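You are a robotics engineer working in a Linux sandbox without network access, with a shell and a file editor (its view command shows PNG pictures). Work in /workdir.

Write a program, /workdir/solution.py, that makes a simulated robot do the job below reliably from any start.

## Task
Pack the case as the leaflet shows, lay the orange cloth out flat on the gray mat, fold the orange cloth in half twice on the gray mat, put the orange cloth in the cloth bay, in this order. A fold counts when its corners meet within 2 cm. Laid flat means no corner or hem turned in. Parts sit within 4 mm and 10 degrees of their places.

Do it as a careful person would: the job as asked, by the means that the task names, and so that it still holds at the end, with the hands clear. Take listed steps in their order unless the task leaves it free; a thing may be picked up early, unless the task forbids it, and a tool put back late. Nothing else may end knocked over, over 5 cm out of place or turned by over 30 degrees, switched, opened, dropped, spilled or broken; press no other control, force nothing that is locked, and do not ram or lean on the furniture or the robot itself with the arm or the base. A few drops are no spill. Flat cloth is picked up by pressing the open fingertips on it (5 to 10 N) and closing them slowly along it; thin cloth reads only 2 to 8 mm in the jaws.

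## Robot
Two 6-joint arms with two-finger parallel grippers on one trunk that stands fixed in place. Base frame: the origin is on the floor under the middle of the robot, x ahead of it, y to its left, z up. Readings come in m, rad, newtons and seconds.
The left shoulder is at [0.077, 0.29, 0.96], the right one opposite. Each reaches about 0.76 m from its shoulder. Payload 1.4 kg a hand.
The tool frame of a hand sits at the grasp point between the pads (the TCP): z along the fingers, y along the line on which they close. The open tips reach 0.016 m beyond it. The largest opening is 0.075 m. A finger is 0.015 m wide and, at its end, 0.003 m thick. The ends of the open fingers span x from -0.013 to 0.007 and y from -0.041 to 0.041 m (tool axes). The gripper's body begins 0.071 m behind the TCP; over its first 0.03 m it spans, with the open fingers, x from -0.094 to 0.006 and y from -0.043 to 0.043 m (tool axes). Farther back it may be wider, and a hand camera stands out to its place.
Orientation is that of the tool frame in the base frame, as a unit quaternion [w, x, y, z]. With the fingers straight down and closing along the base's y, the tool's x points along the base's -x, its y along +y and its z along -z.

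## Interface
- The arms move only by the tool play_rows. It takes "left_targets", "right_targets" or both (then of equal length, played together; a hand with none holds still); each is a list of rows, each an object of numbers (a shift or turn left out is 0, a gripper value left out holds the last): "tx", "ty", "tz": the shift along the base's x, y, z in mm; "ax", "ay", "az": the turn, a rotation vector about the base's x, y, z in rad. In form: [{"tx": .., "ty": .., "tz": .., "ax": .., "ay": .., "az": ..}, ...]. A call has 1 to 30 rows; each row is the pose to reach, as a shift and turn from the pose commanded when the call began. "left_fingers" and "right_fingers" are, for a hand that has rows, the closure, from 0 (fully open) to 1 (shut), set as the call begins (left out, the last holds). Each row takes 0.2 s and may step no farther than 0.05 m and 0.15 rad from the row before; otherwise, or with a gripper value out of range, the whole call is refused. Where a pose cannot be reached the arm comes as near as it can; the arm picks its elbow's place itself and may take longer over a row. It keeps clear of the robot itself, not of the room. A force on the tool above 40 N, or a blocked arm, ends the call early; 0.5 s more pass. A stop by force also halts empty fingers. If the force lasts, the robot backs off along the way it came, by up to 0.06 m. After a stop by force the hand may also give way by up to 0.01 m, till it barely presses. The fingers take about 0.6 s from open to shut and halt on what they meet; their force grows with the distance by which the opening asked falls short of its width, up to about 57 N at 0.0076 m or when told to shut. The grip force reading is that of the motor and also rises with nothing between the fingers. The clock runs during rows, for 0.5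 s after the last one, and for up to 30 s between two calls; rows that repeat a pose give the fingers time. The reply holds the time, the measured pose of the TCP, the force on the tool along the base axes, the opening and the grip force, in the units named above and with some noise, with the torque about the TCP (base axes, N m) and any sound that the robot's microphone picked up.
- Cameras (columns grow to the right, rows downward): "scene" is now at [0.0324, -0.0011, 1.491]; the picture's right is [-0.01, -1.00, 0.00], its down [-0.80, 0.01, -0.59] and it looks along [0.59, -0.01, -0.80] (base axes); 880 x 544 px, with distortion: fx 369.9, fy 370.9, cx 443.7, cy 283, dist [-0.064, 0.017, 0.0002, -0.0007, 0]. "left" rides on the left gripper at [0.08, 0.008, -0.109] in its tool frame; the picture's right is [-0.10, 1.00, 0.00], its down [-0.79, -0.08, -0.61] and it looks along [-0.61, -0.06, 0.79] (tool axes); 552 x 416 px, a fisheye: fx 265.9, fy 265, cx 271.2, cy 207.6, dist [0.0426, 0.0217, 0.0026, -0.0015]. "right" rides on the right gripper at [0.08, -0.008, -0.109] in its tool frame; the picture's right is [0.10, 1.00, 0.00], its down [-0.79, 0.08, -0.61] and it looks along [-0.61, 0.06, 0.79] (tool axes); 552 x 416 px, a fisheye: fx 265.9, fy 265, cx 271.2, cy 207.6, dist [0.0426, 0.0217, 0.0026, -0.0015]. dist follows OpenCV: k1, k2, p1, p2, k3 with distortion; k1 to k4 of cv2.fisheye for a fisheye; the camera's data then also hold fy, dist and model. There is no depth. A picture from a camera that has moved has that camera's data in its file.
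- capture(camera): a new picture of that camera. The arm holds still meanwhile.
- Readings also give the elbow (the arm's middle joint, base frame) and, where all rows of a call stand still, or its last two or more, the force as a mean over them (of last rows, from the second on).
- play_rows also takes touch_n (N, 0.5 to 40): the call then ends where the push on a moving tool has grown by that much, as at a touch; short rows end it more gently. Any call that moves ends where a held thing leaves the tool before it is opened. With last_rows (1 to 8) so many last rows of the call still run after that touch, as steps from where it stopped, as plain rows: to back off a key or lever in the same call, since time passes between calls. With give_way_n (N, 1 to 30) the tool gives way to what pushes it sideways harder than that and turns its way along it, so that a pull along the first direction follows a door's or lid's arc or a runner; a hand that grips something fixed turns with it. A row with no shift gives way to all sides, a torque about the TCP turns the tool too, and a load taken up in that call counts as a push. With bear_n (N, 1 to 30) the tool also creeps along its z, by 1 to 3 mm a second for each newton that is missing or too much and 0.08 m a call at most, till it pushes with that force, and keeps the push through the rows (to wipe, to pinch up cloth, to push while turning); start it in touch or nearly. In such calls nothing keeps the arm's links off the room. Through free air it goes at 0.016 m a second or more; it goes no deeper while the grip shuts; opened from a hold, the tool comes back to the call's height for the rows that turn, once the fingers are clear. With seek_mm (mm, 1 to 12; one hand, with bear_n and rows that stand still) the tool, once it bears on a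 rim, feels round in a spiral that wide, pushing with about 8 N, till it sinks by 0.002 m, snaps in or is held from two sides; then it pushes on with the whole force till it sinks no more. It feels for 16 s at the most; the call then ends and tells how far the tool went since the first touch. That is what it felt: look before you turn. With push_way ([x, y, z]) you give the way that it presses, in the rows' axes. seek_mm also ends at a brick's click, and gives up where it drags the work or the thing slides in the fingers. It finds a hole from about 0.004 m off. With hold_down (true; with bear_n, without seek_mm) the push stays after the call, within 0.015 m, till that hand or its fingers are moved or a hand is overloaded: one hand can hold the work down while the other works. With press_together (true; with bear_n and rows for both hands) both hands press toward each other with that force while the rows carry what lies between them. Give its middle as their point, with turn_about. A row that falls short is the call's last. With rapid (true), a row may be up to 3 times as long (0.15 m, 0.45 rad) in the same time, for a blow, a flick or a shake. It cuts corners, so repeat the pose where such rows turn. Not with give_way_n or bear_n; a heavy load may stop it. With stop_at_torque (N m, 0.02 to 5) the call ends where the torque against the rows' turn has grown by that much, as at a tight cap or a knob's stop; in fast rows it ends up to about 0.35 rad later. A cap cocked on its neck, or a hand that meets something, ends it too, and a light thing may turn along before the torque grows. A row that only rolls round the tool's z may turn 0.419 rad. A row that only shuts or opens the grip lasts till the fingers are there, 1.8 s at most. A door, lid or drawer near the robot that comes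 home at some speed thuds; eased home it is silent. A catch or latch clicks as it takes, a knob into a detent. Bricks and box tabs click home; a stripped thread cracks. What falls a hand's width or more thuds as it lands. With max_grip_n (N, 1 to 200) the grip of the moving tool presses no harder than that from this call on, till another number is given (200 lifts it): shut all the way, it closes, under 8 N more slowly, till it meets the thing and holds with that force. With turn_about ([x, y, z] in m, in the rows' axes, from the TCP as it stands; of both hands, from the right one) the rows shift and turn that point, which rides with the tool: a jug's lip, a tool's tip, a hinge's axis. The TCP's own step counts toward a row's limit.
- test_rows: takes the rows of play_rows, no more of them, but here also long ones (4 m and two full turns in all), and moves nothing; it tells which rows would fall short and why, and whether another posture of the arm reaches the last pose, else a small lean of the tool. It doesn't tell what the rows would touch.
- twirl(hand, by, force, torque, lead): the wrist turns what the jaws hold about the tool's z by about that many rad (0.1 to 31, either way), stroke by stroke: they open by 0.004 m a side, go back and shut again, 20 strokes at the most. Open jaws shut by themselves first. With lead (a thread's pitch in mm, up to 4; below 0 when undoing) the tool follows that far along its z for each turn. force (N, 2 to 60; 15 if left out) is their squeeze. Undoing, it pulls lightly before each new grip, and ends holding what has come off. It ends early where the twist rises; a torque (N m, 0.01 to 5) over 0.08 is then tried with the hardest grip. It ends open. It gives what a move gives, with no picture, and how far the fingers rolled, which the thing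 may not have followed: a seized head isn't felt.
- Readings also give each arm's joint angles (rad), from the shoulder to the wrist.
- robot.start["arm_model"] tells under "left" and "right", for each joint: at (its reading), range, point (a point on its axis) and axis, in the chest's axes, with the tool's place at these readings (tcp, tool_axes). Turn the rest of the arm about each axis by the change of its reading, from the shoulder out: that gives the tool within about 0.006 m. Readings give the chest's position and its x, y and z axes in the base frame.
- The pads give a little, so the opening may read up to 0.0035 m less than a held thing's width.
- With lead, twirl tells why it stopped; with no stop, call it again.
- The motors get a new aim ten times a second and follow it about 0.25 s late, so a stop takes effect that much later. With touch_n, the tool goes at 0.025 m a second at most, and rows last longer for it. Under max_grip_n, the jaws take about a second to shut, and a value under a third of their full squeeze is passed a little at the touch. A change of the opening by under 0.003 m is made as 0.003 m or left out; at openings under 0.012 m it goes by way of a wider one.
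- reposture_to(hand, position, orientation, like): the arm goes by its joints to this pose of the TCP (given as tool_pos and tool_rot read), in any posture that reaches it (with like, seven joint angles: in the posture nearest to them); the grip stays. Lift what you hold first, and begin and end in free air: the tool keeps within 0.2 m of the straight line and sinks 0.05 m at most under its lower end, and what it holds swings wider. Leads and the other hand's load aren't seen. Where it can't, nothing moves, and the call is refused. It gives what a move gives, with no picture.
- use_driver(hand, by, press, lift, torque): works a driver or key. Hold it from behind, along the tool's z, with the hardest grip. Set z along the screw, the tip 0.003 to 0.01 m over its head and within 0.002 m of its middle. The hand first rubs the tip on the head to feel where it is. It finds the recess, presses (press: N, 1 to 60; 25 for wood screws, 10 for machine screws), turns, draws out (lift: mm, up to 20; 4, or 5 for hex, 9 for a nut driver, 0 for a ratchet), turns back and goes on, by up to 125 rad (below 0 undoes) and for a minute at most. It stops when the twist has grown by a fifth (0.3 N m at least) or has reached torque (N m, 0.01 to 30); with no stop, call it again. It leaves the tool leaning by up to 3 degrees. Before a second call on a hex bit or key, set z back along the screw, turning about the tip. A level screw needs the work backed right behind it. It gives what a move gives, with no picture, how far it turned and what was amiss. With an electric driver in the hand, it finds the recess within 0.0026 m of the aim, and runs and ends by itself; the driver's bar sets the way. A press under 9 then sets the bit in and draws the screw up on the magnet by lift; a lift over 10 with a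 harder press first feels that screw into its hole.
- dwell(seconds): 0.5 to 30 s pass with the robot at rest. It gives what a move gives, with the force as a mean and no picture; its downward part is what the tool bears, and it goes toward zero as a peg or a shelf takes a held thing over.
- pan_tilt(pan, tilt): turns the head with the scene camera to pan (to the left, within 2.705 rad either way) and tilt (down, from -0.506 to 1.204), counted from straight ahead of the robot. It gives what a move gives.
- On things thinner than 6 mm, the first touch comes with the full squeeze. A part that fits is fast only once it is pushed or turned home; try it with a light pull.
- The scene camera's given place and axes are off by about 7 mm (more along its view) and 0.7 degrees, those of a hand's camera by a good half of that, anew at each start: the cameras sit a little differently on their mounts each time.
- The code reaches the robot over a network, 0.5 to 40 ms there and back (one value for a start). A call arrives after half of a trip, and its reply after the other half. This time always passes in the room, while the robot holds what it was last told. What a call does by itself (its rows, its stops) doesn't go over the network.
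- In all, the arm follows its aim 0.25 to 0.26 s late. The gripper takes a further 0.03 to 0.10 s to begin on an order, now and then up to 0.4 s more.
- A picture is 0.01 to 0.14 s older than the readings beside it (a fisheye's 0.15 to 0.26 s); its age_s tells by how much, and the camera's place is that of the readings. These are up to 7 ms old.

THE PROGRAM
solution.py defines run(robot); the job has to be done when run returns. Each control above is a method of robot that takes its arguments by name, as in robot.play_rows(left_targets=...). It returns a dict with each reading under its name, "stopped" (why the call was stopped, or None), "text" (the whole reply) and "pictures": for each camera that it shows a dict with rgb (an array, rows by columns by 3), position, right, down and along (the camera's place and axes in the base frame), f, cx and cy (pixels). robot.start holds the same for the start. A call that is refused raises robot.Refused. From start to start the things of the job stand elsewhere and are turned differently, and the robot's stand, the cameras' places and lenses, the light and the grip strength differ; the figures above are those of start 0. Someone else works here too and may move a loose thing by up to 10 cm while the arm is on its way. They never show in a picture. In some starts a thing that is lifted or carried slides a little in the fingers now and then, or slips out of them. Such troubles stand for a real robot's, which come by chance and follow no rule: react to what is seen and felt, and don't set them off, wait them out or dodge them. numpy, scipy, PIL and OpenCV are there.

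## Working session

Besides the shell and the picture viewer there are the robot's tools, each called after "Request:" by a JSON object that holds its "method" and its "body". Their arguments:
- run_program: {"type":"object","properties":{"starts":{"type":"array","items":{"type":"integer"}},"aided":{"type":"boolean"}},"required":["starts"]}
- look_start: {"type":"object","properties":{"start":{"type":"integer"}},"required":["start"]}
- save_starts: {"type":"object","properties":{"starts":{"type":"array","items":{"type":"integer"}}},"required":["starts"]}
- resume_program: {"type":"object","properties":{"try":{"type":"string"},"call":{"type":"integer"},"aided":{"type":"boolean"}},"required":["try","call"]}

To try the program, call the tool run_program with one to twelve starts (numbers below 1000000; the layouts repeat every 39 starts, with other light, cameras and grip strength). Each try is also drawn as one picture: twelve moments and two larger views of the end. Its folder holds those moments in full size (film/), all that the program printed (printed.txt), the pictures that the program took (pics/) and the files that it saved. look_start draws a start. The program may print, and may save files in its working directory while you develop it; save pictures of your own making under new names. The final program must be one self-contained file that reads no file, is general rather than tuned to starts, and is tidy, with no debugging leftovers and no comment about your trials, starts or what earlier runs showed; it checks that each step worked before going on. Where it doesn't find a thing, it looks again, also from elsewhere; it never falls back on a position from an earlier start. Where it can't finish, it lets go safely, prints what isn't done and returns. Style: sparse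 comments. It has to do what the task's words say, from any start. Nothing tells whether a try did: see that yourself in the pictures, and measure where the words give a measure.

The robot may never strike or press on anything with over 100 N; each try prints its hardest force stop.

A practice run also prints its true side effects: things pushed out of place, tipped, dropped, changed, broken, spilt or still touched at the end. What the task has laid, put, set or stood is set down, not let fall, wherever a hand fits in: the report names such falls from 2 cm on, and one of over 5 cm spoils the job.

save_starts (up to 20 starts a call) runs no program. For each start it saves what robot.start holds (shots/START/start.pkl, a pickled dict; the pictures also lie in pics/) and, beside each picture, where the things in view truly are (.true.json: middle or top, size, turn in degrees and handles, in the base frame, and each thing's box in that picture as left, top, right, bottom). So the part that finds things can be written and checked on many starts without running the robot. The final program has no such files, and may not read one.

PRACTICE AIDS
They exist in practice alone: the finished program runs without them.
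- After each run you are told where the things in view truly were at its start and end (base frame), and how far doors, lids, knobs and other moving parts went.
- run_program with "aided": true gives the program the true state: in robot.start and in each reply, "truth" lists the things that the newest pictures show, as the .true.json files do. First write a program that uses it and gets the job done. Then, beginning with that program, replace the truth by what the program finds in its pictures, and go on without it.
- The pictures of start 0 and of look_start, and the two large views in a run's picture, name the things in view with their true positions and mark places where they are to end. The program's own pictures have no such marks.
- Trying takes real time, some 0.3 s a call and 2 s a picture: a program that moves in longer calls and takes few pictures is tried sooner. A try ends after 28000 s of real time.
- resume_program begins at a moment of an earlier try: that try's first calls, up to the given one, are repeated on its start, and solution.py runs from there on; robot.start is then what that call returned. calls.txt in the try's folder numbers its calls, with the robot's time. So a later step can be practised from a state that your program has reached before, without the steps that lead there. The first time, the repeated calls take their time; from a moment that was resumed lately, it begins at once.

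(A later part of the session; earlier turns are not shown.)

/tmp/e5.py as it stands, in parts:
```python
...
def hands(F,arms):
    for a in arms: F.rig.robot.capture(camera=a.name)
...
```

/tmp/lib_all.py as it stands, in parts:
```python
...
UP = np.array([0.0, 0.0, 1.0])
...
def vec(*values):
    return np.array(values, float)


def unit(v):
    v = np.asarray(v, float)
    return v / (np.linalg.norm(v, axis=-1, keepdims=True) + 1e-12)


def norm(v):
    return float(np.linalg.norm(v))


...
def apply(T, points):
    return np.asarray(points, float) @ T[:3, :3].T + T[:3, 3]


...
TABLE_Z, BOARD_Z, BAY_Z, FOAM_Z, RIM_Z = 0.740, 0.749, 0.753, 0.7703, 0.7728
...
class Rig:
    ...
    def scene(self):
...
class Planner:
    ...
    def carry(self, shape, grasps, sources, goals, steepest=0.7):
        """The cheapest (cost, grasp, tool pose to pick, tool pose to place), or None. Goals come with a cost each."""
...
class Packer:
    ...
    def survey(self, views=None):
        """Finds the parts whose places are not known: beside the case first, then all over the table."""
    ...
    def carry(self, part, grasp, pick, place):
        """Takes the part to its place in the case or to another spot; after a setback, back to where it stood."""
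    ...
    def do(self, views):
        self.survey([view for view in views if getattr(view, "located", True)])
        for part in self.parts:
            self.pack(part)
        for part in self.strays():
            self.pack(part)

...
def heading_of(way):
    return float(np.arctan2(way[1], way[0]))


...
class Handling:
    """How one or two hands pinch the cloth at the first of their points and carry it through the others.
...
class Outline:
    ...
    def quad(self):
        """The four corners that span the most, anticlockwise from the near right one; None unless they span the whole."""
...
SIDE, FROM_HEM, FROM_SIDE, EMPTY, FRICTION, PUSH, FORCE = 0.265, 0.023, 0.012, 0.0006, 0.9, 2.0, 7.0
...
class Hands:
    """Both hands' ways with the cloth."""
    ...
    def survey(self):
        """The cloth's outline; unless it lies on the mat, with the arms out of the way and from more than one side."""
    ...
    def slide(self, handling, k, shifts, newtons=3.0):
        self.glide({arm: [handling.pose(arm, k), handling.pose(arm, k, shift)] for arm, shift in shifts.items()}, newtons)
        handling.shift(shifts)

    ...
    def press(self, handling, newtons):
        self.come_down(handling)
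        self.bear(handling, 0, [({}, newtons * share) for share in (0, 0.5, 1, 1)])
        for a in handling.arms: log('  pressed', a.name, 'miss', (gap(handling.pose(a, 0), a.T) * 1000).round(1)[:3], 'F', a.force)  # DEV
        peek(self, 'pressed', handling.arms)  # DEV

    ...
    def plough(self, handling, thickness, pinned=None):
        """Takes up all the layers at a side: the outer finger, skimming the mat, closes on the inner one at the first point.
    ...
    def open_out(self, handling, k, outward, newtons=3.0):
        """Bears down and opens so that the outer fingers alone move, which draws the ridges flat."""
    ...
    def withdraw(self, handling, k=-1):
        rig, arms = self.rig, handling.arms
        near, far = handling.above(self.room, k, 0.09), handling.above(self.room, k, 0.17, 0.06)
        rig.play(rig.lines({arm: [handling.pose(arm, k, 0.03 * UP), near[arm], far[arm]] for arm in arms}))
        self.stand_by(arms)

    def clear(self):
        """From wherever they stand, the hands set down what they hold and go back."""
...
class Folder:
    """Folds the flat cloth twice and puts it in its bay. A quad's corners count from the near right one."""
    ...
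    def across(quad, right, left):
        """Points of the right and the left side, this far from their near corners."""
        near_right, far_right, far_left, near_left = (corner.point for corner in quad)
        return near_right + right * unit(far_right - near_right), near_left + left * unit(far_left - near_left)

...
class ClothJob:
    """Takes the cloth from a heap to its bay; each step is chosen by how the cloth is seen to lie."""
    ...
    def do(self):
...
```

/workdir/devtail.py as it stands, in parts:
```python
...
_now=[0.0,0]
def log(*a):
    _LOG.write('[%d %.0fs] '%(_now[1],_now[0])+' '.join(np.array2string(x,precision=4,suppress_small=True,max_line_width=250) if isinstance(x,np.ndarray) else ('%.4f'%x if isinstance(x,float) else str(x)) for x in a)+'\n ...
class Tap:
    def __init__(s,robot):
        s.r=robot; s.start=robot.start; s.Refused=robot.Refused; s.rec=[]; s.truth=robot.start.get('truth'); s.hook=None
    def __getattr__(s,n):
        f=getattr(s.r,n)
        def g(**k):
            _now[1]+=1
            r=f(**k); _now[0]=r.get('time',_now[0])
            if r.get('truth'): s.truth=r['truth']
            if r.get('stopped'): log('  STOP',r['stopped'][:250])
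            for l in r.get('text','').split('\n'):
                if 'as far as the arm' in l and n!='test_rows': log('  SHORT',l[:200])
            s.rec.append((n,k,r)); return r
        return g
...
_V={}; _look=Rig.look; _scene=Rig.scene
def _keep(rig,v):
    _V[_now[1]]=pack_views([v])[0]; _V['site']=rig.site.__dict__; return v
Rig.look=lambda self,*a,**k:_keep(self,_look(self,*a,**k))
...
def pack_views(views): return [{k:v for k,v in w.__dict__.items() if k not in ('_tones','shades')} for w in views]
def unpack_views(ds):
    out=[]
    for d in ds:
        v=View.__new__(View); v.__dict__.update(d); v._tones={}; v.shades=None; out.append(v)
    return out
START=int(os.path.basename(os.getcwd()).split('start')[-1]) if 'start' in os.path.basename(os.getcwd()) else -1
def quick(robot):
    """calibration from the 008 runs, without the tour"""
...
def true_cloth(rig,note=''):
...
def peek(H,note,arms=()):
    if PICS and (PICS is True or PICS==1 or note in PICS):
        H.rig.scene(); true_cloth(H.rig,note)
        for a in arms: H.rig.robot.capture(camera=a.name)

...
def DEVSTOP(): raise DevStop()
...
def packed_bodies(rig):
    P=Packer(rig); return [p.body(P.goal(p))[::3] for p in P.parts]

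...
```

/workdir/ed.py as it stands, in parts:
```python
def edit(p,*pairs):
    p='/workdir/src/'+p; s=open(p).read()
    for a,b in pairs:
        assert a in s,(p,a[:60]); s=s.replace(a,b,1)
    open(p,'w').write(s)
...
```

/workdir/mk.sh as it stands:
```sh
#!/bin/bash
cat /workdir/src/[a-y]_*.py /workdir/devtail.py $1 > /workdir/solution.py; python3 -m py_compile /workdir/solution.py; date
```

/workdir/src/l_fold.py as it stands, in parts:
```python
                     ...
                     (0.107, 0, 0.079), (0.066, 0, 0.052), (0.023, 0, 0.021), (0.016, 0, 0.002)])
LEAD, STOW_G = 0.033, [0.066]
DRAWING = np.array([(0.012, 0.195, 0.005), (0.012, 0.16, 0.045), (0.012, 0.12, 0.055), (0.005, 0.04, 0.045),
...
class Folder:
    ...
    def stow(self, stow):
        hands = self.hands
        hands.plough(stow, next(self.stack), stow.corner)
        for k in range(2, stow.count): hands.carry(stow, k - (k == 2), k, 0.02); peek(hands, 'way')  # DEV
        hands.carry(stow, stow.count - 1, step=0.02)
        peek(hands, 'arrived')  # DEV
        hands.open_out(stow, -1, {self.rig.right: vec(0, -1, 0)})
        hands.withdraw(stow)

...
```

View /workdir/v/a.png

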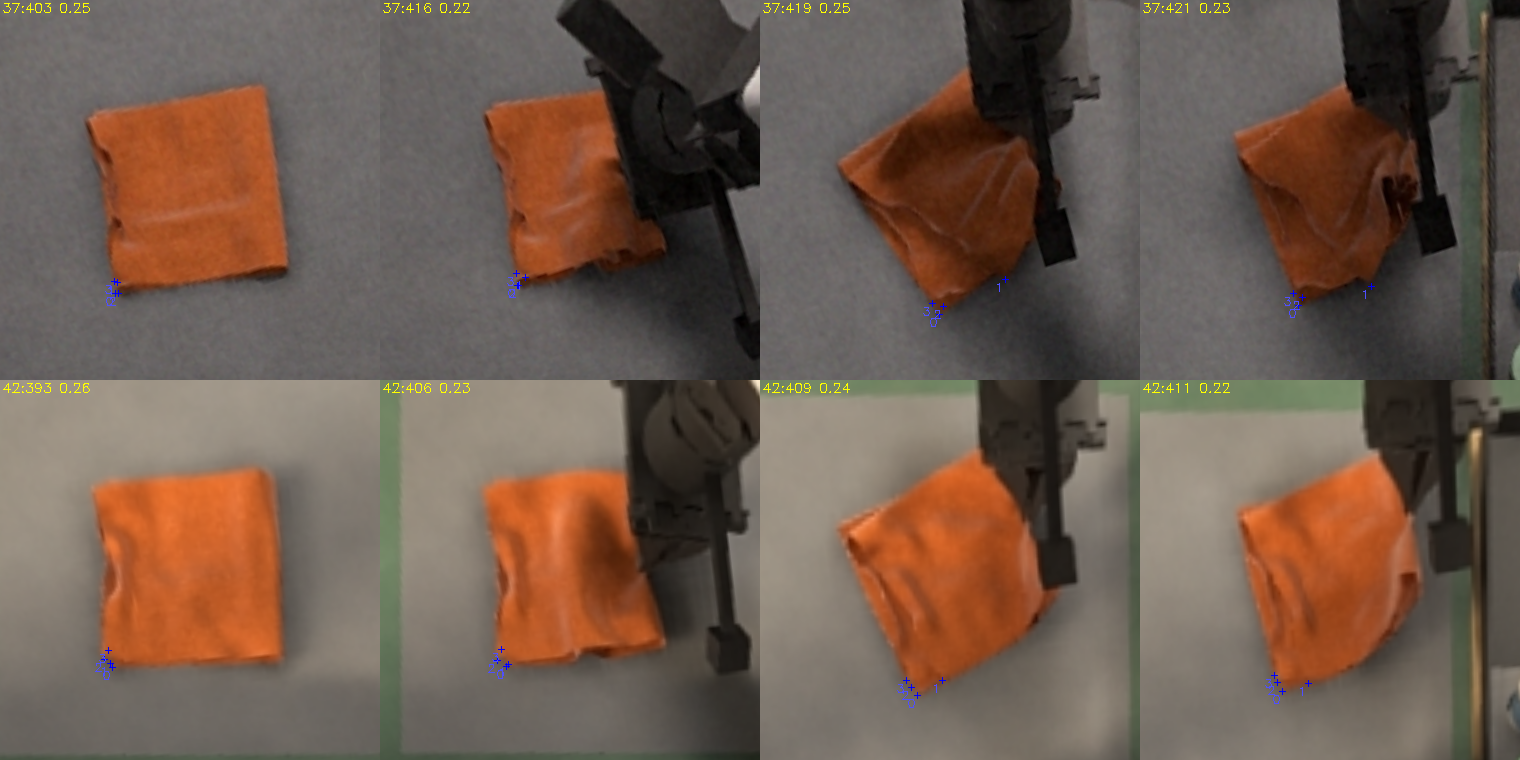

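```bash
cd /workdir && cat > st2.py <<'E'
import sys,re,glob,ast,numpy as np
for run in sys.argv[1:]:
  for d in sorted(glob.glob('runs/%s*'%run)):
    base=None; out=''
    for l in open(d+'/log.txt'):
        m=re.match(r'\[(\d+) \d+s\] (.*?) ?TRUE open (\S+) top (\S+) corners (.*)',l)
        if m:
            c=np.array(ast.literal_eval(m[5])); note=m[2].strip(); last=c
            if base is not None:
                r=(c[o]-c[o[0]])-(base[o]-base[o[0]])
                if note in('shut','bay'): out+=' | %s LT %d,%d RT %d,%d RB %d,%d top %d'%(note[0],*r[1,:2],*r[2,:2],*r[3,:2],float(m[4])*1000-750)
                if note=='bay' or not note:
                    if '| b' in out: print(d[5:].ljust(12),out)
                    base=None
        elif 'checkpoint flat' in l:
            k=np.argsort(last[:,0]); near=k[:2][np.argsort(last[k[:2],1])]; far=k[2:][np.argsort(last[k[2:],1])]; o=[far[1],near[1],near[0],far[0]]
        elif 'checkpoint f2' in l: base=last; out='x0 %d'%last[o[0],0]
        elif base is not None and (m:=re.search(r'(shut|carried) right (\S+) (\S+)',l)) and out.count(' w')<2: out+=' w%.1f/%d'%(float(m[2])*1000,float(m[3]))
        elif base is not None and 'pressed left' in l: out+=' H'
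E
python3 st2.py 046 047 048 049 050
```

```text
049_start0   x0 -156 H w2.1/57 | s LT 0,1 RT -1,0 RB -2,-2 top 11 w2.1/57 | b LT -1,0 RT 1,-5 RB -3,-12 top 25
049_start1   x0 -102 H w1.7/57 | s LT -1,-1 RT 0,-1 RB -2,-2 top 14 w1.7/56 | b LT -1,1 RT 1,0 RB -18,-21 top 28
049_start11  x0 -67 H w2.2/57 | s LT 0,0 RT -3,1 RB 2,0 top 15 w2.1/57 | b LT -3,-3 RT -12,-5 RB -5,-6 top 27
049_start14  x0 -107 H w2.0/58 | s LT 1,1 RT 0,1 RB -1,4 top 14 w2.0/58 | b LT -1,1 RT 2,1 RB -1,7 top 26
049_start19  x0 -158 H w1.4/50 | s LT 0,0 RT -1,-1 RB 0,0 top 15 w1.1/50 | b LT -1,2 RT 0,-1 RB -4,-8 top 27
049_start25  x0 -148 H w2.0/59 | s LT -1,1 RT -3,0 RB -2,-1 top 12 w2.0/58 | b LT -2,-3 RT 1,-9 RB 1,-11 top 26
049_start32  x0 -63 H w6.5/29 | s LT 0,0 RT -2,-1 RB -4,-8 top 11 w6.8/29 | b LT -3,-5 RT -4,-14 RB -7,-23 top 25
049_start33  x0 -83 H w2.4/50 | s LT 0,0 RT 0,-1 RB 1,0 top 19 w2.4/49 | b LT 0,0 RT 2,-8 RB -1,-9 top 21
049_start35  x0 -99 H w2.1/51 | s LT 1,1 RT 1,2 RB -1,-8 top 24 w2.1/50 | b LT 2,4 RT 1,4 RB -2,-10 top 35
049_start4   x0 -91 H w0.8/0 | s LT -2,1 RT -3,0 RB 0,1 top 21 w0.8/0 | b LT -2,2 RT -3,1 RB 0,1 top 21
049_start4   x0 -91 H w1.6/55 | s LT -1,-2 RT -2,0 RB -3,0 top 21 w1.6/55 | b LT -5,-2 RT -8,-3 RB -7,-8 top 27
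049_start7   x0 -119 H w2.1/57 | s LT -1,1 RT -1,0 RB -3,-1 top 18 w2.1/57 | b LT -1,3 RT 1,-1 RB -3,-3 top 29
050_start28  x0 -114 H w2.0/55 | s LT 0,0 RT -1,1 RB -2,-1 top 13 w1.7/55 | b LT -4,-8 RT -5,-4 RB -17,-19 top 27
050_start34  x0 -130 H w2.1/49 | s LT -1,2 RT -2,1 RB -1,-1 top 15 w2.1/50 | b LT -2,0 RT -1,-3 RB -3,-6 top 23
050_start36  x0 -83 H w3.8/6 | s LT -1,0 RT 0,0 RB 0,-5 top 13 w3.5/5 | b LT -3,-6 RT -1,-11 RB -2,-16 top 25
050_start37  x0 -108 H w1.6/50 | s LT 0,0 RT 0,1 RB -2,-5 top 15 w1.4/50 | b LT -5,3 RT 5,2 RB -16,-51 top 28
050_start38  x0 -71 H w1.9/56 | s LT 0,1 RT 0,-1 RB 0,-4 top 18 w1.9/55 | b LT 0,1 RT 1,0 RB 3,-2 top 23
050_start42  x0 -115 H w2.7/8 | s LT 0,0 RT -1,0 RB -1,-4 top 12 w1.5/55 | b LT -1,1 RT 2,-3 RB -1,-24 top 27
050_start48  x0 -72 H w2.8/7 | s LT 1,0 RT -1,-3 RB -1,-4 top 14 w2.8/7 | b LT 0,0 RT 2,-11 RB 4,-11 top 24
050_start49  x0 -111 H w2.3/51 | s LT -1,0 RT -3,-4 RB -2,-8 top 21 w2.3/50 | b LT -2,2 RT -7,-12 RB -2,-14 top 33
050_start51  x0 -128 H w2.6/6 | s LT -1,1 RT -1,-4 RB 0,-9 top 15 w2.6/7 | b LT -1,2 RT -1,-7 RB -1,-13 top 23
```

```bash
cd /workdir && cat > e_tmp.py <<'E'
from ed import *
edit('l_fold.py',
 ("LEAD, STOW_G = 0.033, [0.066]","LEAD, STOW_G = 0.017, [0.066]"),
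 ("""        for k in range(2, stow.count): hands.carry(stow, k - (k == 2), k, 0.02); peek(hands, 'way')  # DEV
        hands.carry(stow, stow.count - 1, step=0.02)
""","""        hands.carry(stow, step=0.02)
"""))
E
python3 e_tmp.py
python3 - <<'E'
s=open('/workdir/devtail.py').read()
s=s.replace("s.rec.append((n,k,r)); return r","s.rec.append((n,k,r if KEEP else {a:b for a,b in r.items() if a!='pictures'})); return r")
s=s.replace("class Tap:","KEEP=False\nclass Tap:")
s=s.replace("    _V[_now[1]]=pack_views([v])[0]; _V['site']=rig.site.__dict__; return v","    _V[_now[1]]=pickle.dumps(pack_views([v])[0]) if 0 else pack_views([v])[0]; _V['site']=rig.site.__dict__; return v")
open('/workdir/devtail.py','w').write(s)
E
sed -n '/^class View/,/^def /p' src/b_edges.py src/a_geom.py | head -70; sed -n '/^class Rig/,$p' src/c_arm.py | head -150; ls -la runs/050_start34/; df -h /workdir | tail -1
```

```text
class View:
    """One picture with its lens and the pose of its camera."""

    def __init__(self, picture):
        self.rgb = np.ascontiguousarray(picture["rgb"], np.uint8)
        self.height, self.width = self.rgb.shape[:2]
        self.focal = vec(picture["f"], picture.get("fy", picture["f"]))
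        self.centre = vec(picture["cx"], picture["cy"])
        self.dist = np.r_[np.asarray(picture.get("dist", []), float), np.zeros(5)]
        self.fisheye = picture.get("model") == "fisheye"
        u, _, vt = np.linalg.svd(np.array([picture[k] for k in ("right", "down", "along")], float).T)
        self.told = pose(picture["position"], u @ vt)
        self.T = self.told.copy()
        self.blind = np.zeros((self.height, self.width), bool)
        if self.fisheye:
            rows, columns = np.ogrid[:self.height, :self.width]
            self.blind = np.hypot(columns - self.centre[0], rows - self.centre[1]) > 1.13 * self.focal[0]
        self._tones, self.shades = {}, None

    @property
    def eye(self):
        return self.T[:3, 3]

    def _distort(self, xy):
        k1, k2, p1, p2, k3 = self.dist[:5]
        x, y = xy[..., 0], xy[..., 1]
        r2 = np.minimum(x * x + y * y, 4.0)
        gain = 1 + r2 * (k1 + r2 * (k2 + r2 * k3))
        return np.stack([x * gain + 2 * p1 * x * y + p2 * (r2 + 2 * x * x),
                         y * gain + 2 * p2 * x * y + p1 * (r2 + 2 * y * y)], -1)

    def _bend(self, angle):
        k, a2 = self.dist, angle * angle
        return 1 + a2 * (k[0] + a2 * (k[1] + a2 * (k[2] + a2 * k[3])))

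    def project(self, points, T=None):
        T = self.T if T is None else T
        p = (np.asarray(points, float) - T[:3, 3]) @ T[:3, :3]
        if self.fisheye:
            r = np.hypot(p[..., 0], p[..., 1]) + 1e-12
            angle = np.minimum(np.arctan2(r, p[..., 2]), 1.7)
            xy = p[..., :2] * (angle * self._bend(angle) / r)[..., None]
        else:
            xy = self._distort(p[..., :2] / np.maximum(p[..., 2:], 1e-3))
        return xy * self.focal + self.centre

    def rays(self, pixels):
        seen = (np.asarray(pixels, float) - self.centre) / self.focal
        if self.fisheye:
            r = np.linalg.norm(seen, axis=-1) + 1e-12
            angle = r.copy()
            for _ in range(8):
                angle = r / self._bend(angle)
            d = np.concatenate([seen * (np.sin(angle) / r)[..., None], np.cos(angle)[..., None]], -1)
        else:
            xy = seen.copy()
            for _ in range(10):
                xy += seen - self._distort(xy)
            d = unit(np.concatenate([xy, np.ones_like(xy[..., :1])], -1))
        return d @ self.T[:3, :3].T

    def on_plane(self, pixels, z):
        d = self.rays(pixels)
        return self.eye + d * ((z - self.eye[2]) / np.minimum(d[..., 2], -1e-6))[..., None]

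    def tones(self, blur):
        """Brightness and the red and green shares of it."""
        if blur not in self._tones:
            smooth = cv2.GaussianBlur(self.rgb.astype(np.float32), (0, 0), blur) + 8
            total = smooth.sum(2)
class Rig:
    """The robot, moved and seen in the frame of the workplace."""

    ROW_KEYS = ("tx", "ty", "tz", "ax", "ay", "az")

    def __init__(self, robot):
        self.robot = robot
        self.arms = {name: Arm(name, robot.start) for name in HANDS}
        self.left, self.right = self.arms["left"], self.arms["right"]
        self.site, self.reply, self.scene_fix = None, robot.start, np.eye(4)

    def _take(self, reply):
        self.reply = reply
        for arm in self.arms.values():
            arm.take(reply)
        return reply

    def _rows(self, arm, poses):
        return [dict(zip(self.ROW_KEYS, map(float, gap(arm.command, T) * (1e3, 1e3, 1e3, 1, 1, 1)))) for T in poses]

    @staticmethod
    def _commands(arm, path, pace):
        """Poses to command for a path of joint angles, each joint led by what its friction holds it back."""
        poses, last, way = [], arm.command, arm.way
        for before, q in zip([arm.aimed] + path, path):
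            way = np.clip(way + (q - before) / 0.0015, -1, 1)
            T = arm.chain.forward(q + arm.lag * way)[0]
            step = gap(last, T)
            last = nudged(last, step / max(1.0, norm(step[:3]) / 0.049 / pace, norm(step[3:]) / 0.148 / pace))
            poses.append(last)
        return poses, way

    def play(self, paths, opening=None, free=True, **options):
        """Plays paths of joint angles, {arm: [q, ...]}; returns why it stopped, or None."""
        count = max(len(path) for path in paths.values())
        for first in range(0, count, 30):
            call, plans = dict(options), {}
            for arm, path in paths.items():
                path = (list(path) + [path[-1]] * count)[first:min(first + 30, count)]
                plans[arm] = (arm.command, path[-1], *self._commands(arm, path, 3 if options.get("rapid") else 1))
                call[arm.name + "_targets"] = self._rows(arm, plans[arm][2])
                width = opening.get(arm) if isinstance(opening, dict) else opening
                if width is not None:
                    call[arm.name + "_fingers"] = float(np.clip(1 - width / OPEN, 0, 1))
            reply = self._take(self.robot.play_rows(**call))
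            stopped = reply["stopped"] or ("as far as the arm can" in reply["text"] and "the arm fell short") or None
            for arm, (began, goal, poses, way) in plans.items():
                if stopped:
                    arm.rest_at(arm.read if "measured" in stopped else self._command_at_stop(arm, [began] + poses))
                else:
                    arm.command, arm.aimed, arm.way = poses[-1], goal, way
                    if free:
                        self._trim(arm, goal)
            if stopped:
                return stopped
        return None

    @staticmethod
    def _command_at_stop(arm, poses):
        line = np.array([T[:3, 3] for T in poses])
        nearest = poses[int(np.argmin(np.linalg.norm(line - arm.read[:3, 3], axis=1)))]
        way = unit(line[-1] - line[0])
        return shifted(nearest, way * (way @ (arm.read[:3, 3] - nearest[:3, 3])))

    @staticmethod
    def _trim(arm, goal):
        """Puts a part of the last miss down to a commanded pose that is not where it was thought to be."""
        miss = gap(arm.chain.forward(goal)[0], arm.read)
        arm.command = nudged(arm.command, miss * (0.8 if norm(miss[:3]) > 0.006 else 0.25))

    @staticmethod
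    def counts(marks, step):
        """Rows needed between the poses, each a step (or 3.5 times that in rad) long."""
        ways = [gap(a, b) for a, b in zip(marks, marks[1:])]
        return [int(np.ceil(max(norm(way[:3]) / step, norm(way[3:]) / min(3.5 * step + 0.02, 0.12), 1e-6)))
                for way in ways]

    def line(self, arm, poses, step=0.03, start=None, counts=None):
        """Joint angles along straight lines through the poses."""
        path, q = [], arm.aimed if start is None else start
        marks = [arm.true_at(q)] + list(poses)
        for now, T, count in zip(marks, poses, self.counts(marks, step) if counts is None else counts):
            for k in range(count):
                q, margin = arm.joints_for(nudged(now, gap(now, T) * (k + 1) / count), q)
                if margin < -0.03:
                    raise Unfinished("a pose is out of the %s arm's reach" % arm.name)
                path.append(q)
        return path

    def lines(self, routes, step=0.03, rest=0):
        """Paths that take the arms through their poses, {arm: [T, ...]}, in step with each other."""
        counts = np.max([self.counts([arm.true_at(arm.aimed)] + poses, step) for arm, poses in routes.items()], 0)
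        paths = {arm: self.line(arm, poses, counts=counts) for arm, poses in routes.items()}
        return {arm: path + path[-1:] * rest for arm, path in paths.items()}

    def swing(self, arm, T, step=0.04, start=None):
        """Joint angles along an easy arc to the pose."""
        q = arm.aimed if start is None else start
        goal, margin = arm.joints_for(T)
        if margin < -0.03:
            raise Unfinished("a pose is out of the %s arm's reach" % arm.name)
        marks = [arm.chain.forward(q + (goal - q) * s)[0] for s in np.linspace(0, 1, 7)]
        ways = np.array([gap(a, b) for a, b in zip(marks, marks[1:])])
        cost = np.maximum(np.linalg.norm(ways[:, :3], axis=1) / step, np.linalg.norm(ways[:, 3:], axis=1) / (3 * step))
        count = int(np.ceil(6 * cost.max() + 1e-6))
        return [q + (goal - q) * s for s in np.r_[np.arange(1, count), count - 0.3, count] / count]

    def move(self, arm, poses, step=0.03, opening=None, rest=0, **options):
        path = self.line(arm, poses, step)
        return self.play({arm: path + path[-1:] * rest}, opening, **options)

    def go(self, goals, opening=None, step=0.04):
        return self.play({arm: (path := self.swing(arm, T, step)) + path[-1:] for arm, T in goals.items()}, opening)

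    def hold(self, arms, opening=None, rows=1, **options):
        """Stands still, so that the fingers can act."""
        call = dict(options)
        for arm in arms:
            call[arm.name + "_targets"] = [{"tx": 0.0}] * rows
            if opening is not None:
                call[arm.name + "_fingers"] = float(np.clip(1 - opening / OPEN, 0, 1))
        return self._take(self.robot.play_rows(**call))

    def line_up(self, arm, T, tolerance, tries=4):
        """Comes down onto a pose by the same short way each time, aiming off by what it missed the time before."""
        aim, aside = T, 0.002 * unit(np.cross(UP, T[:3, 3] - arm.base))
        for _ in range(tries):
            top = shifted(aim, aside + 0.007 * UP)
            stopped = self.move(arm, [top, top, shifted(aim, 0.004 * UP), aim], 0.02, rest=1, free=False)
            miss = gap(arm.T, T)
            log('   line up', miss * 1000)  # DEV
            if stopped or norm(miss[:3] * (1, 1, 0.4)) < tolerance:
                break
            aim = nudged(aim, miss * (0.85 if norm(miss[:3]) > 0.0025 else 0.4))
        return stopped

    def reachable(self, arm, path):
        """Whether the robot itself finds these joint angles in reach and clear of its own body."""
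        picks = [path[i] for i in np.unique(np.linspace(0, len(path) - 1, 30).astype(int))]
        rows = self._rows(arm, [arm.chain.forward(q)[0] for q in picks])
        try:
            return "short" not in self.robot.test_rows(**{arm.name + "_targets": rows})["text"]
        except self.robot.Refused:
            return False

    def snapshot(self, arm):
        view = View(self.robot.capture(camera=arm.name)["pictures"][arm.name])
        arm.set_reading(view.told @ inverse(arm.told_mount), arm.q)
        view.q, view.heading, view.opening = arm.q, arm.heading, arm.width
        return view
total 354056
drwxr-xr-x   4 agent agent      4096 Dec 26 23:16 .
drwxr-xr-x 175 agent agent      4096 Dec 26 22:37 ..
-rw-r--r--   1 agent agent     14415 Jan  1  1970 calls.txt
-rw-r--r--   1 agent agent   2883107 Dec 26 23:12 cp_f1.pkl
-rw-r--r--   1 agent agent   2883107 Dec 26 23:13 cp_f2.pkl
-rw-r--r--   1 agent agent   2883107 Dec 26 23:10 cp_flat.pkl
-rw-r--r--   1 agent agent   2883107 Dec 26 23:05 cp_packed.pkl
drwxr-xr-x   2 agent agent      4096 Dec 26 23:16 film
-rw-r--r--   1 agent agent   1690070 Jan  1  1970 film.png
-rw-r--r--   1 agent agent     43013 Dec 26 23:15 log.txt
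drwxr-xr-x   2 agent agent     20480 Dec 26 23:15 pics
-rw-r--r--   1 agent agent       194 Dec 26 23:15 printed.txt
-rw-r--r--   1 agent agent 158728115 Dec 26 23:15 rec.pkl
-rw-r--r--   1 agent agent    154733 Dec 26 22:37 solution.py
-rw-r--r--   1 agent agent 190335908 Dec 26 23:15 views.pkl
/dev/vda        252G   25G   57G  31% /
```

```bash
cd /workdir && python3 - <<'E'
s=open('/workdir/devtail.py').read()
s=s.replace("    _V[_now[1]]=pickle.dumps(pack_views([v])[0]) if 0 else pack_views([v])[0]; _V['site']=rig.site.__dict__; return v",
"    d=pack_views([v])[0]; d['rgb']=cv2.imencode('.jpg',d['rgb'],[1,95])[1].tobytes(); d['blind']=np.packbits(d['blind']); _V[_now[1]]=d; _V['site']=rig.site.__dict__; return v")
s=s.replace("v._tones={}; v.shades=None; out.append(v)","v._tones={}; v.shades=None; out.append(v)\n        if isinstance(v.rgb,bytes): v.rgb=cv2.imdecode(np.frombuffer(v.rgb,np.uint8),1); v.blind=np.unpackbits(v.blind)[:v.height*v.width].reshape(v.height,v.width)>0")
open('/workdir/devtail.py','w').write(s)
E
cat > /tmp/x.py <<'E'
PICS=('shut',)
LIMIT=400
VARIANTS=dict(A=(0.03,0.005,7.0,2.0),B=(0.021,0.004,7.0,2.0),C=(0.042,0.004,7.0,2.0),D=(0.03,0.003,7.0,2.0),E=(0.03,0.005,7.0,6.0),F=(0.024,0.0075,4.0,3.0))
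_bear=Hands.bear
def bear(self,handling,k,steps,opening=None,push=0.0):
    _bear(self,handling,k,steps,opening,push)
    if WATCH:
        a=self.rig.right; f=apply(a.T,np.array([(0,s*a.width/2,0.016) for s in (-1,1)])); f=f[np.argsort(f[:,1])]-WATCH[0]
        log('    tips',(f@WATCH[1]*1000).round(1),(f[:,2]*1000).round(1),a.width)
WATCH=[]
Hands.bear=bear
def trials(self,stow):
    global FORCE,PUSH
    hands,arm=self.hands,self.rig.right; names=list(VARIANTS)
    for n in range(6):
        name=names[(n+ORDER)%6]; J,th,FORCE,PUSH=VARIANTS[name]; g=(0.066,0.09,0.045)[n%3]
        outline=hands.survey() if n else hands.outline; quad=outline.quad()
        if not quad: log('no quad'); break
        crease,hems=self.across(quad,g,0.05); into=unit(quad[3].point+quad[2].point-quad[1].point-quad[0].point)
        mid=np.mean([c.point for c in quad],0); way=unit(crease-mid)
        grip=crease+(J-0.005)*into
        h=Handling(self.room,{arm:[grip,grip+0.014*UP,grip+0.01*UP+0.06*way,grip+0.075*way]},{arm:heading_of(into)},opening=J,slack=0.2); h.into=into
        log('TRIAL',name,g,n); true_cloth(self.rig,'before')
        try:
            WATCH[:]=[crease,into]; hands.plough(h,th,hems-0.032*into); WATCH.clear()
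            hands.carry(h,step=0.02); self.rig.scene(); true_cloth(self.rig,'pulled')
            hands.open_out(h,-1,{arm:-into}); hands.withdraw(h)
        except Setback as e: WATCH.clear(); log('FAILED',e); hands.clear()
        outline=hands.survey(); true_cloth(self.rig,'after'); quad=outline.quad()
        if n<5 and quad:
            mid=np.mean([c.point for c in quad],0); want=vec(hands.mat[0]-0.06,hands.mat[1]+0.08,TABLE_Z)-mid
            if norm(want)>0.07:
                p=mid+0.03*unit(want); L=self.rig.left
                s=Handling(self.room,{L:[p]},{L:heading_of(p-L.base)+np.pi/2},slides={L:want},opening=0.03,slack=1.5)
                if s.feasible:
                    try: hands.press(s,3.0); hands.slide(s,0,s.slides); hands.withdraw(s)
                    except Setback as e: log('FAILED',e); hands.clear()
    DEVSTOP()
Folder.stow=trials
def experiment(robot):
    global ORDER
    ORDER=[0,1,4,7,8,11,14,19,25,32,33,35].index(START)
    rig=quick(robot); ClothJob(rig,packed_bodies(rig)).do(); log('DONE')
E
./mk.sh /tmp/x.py
```

```text
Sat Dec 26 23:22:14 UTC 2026
```

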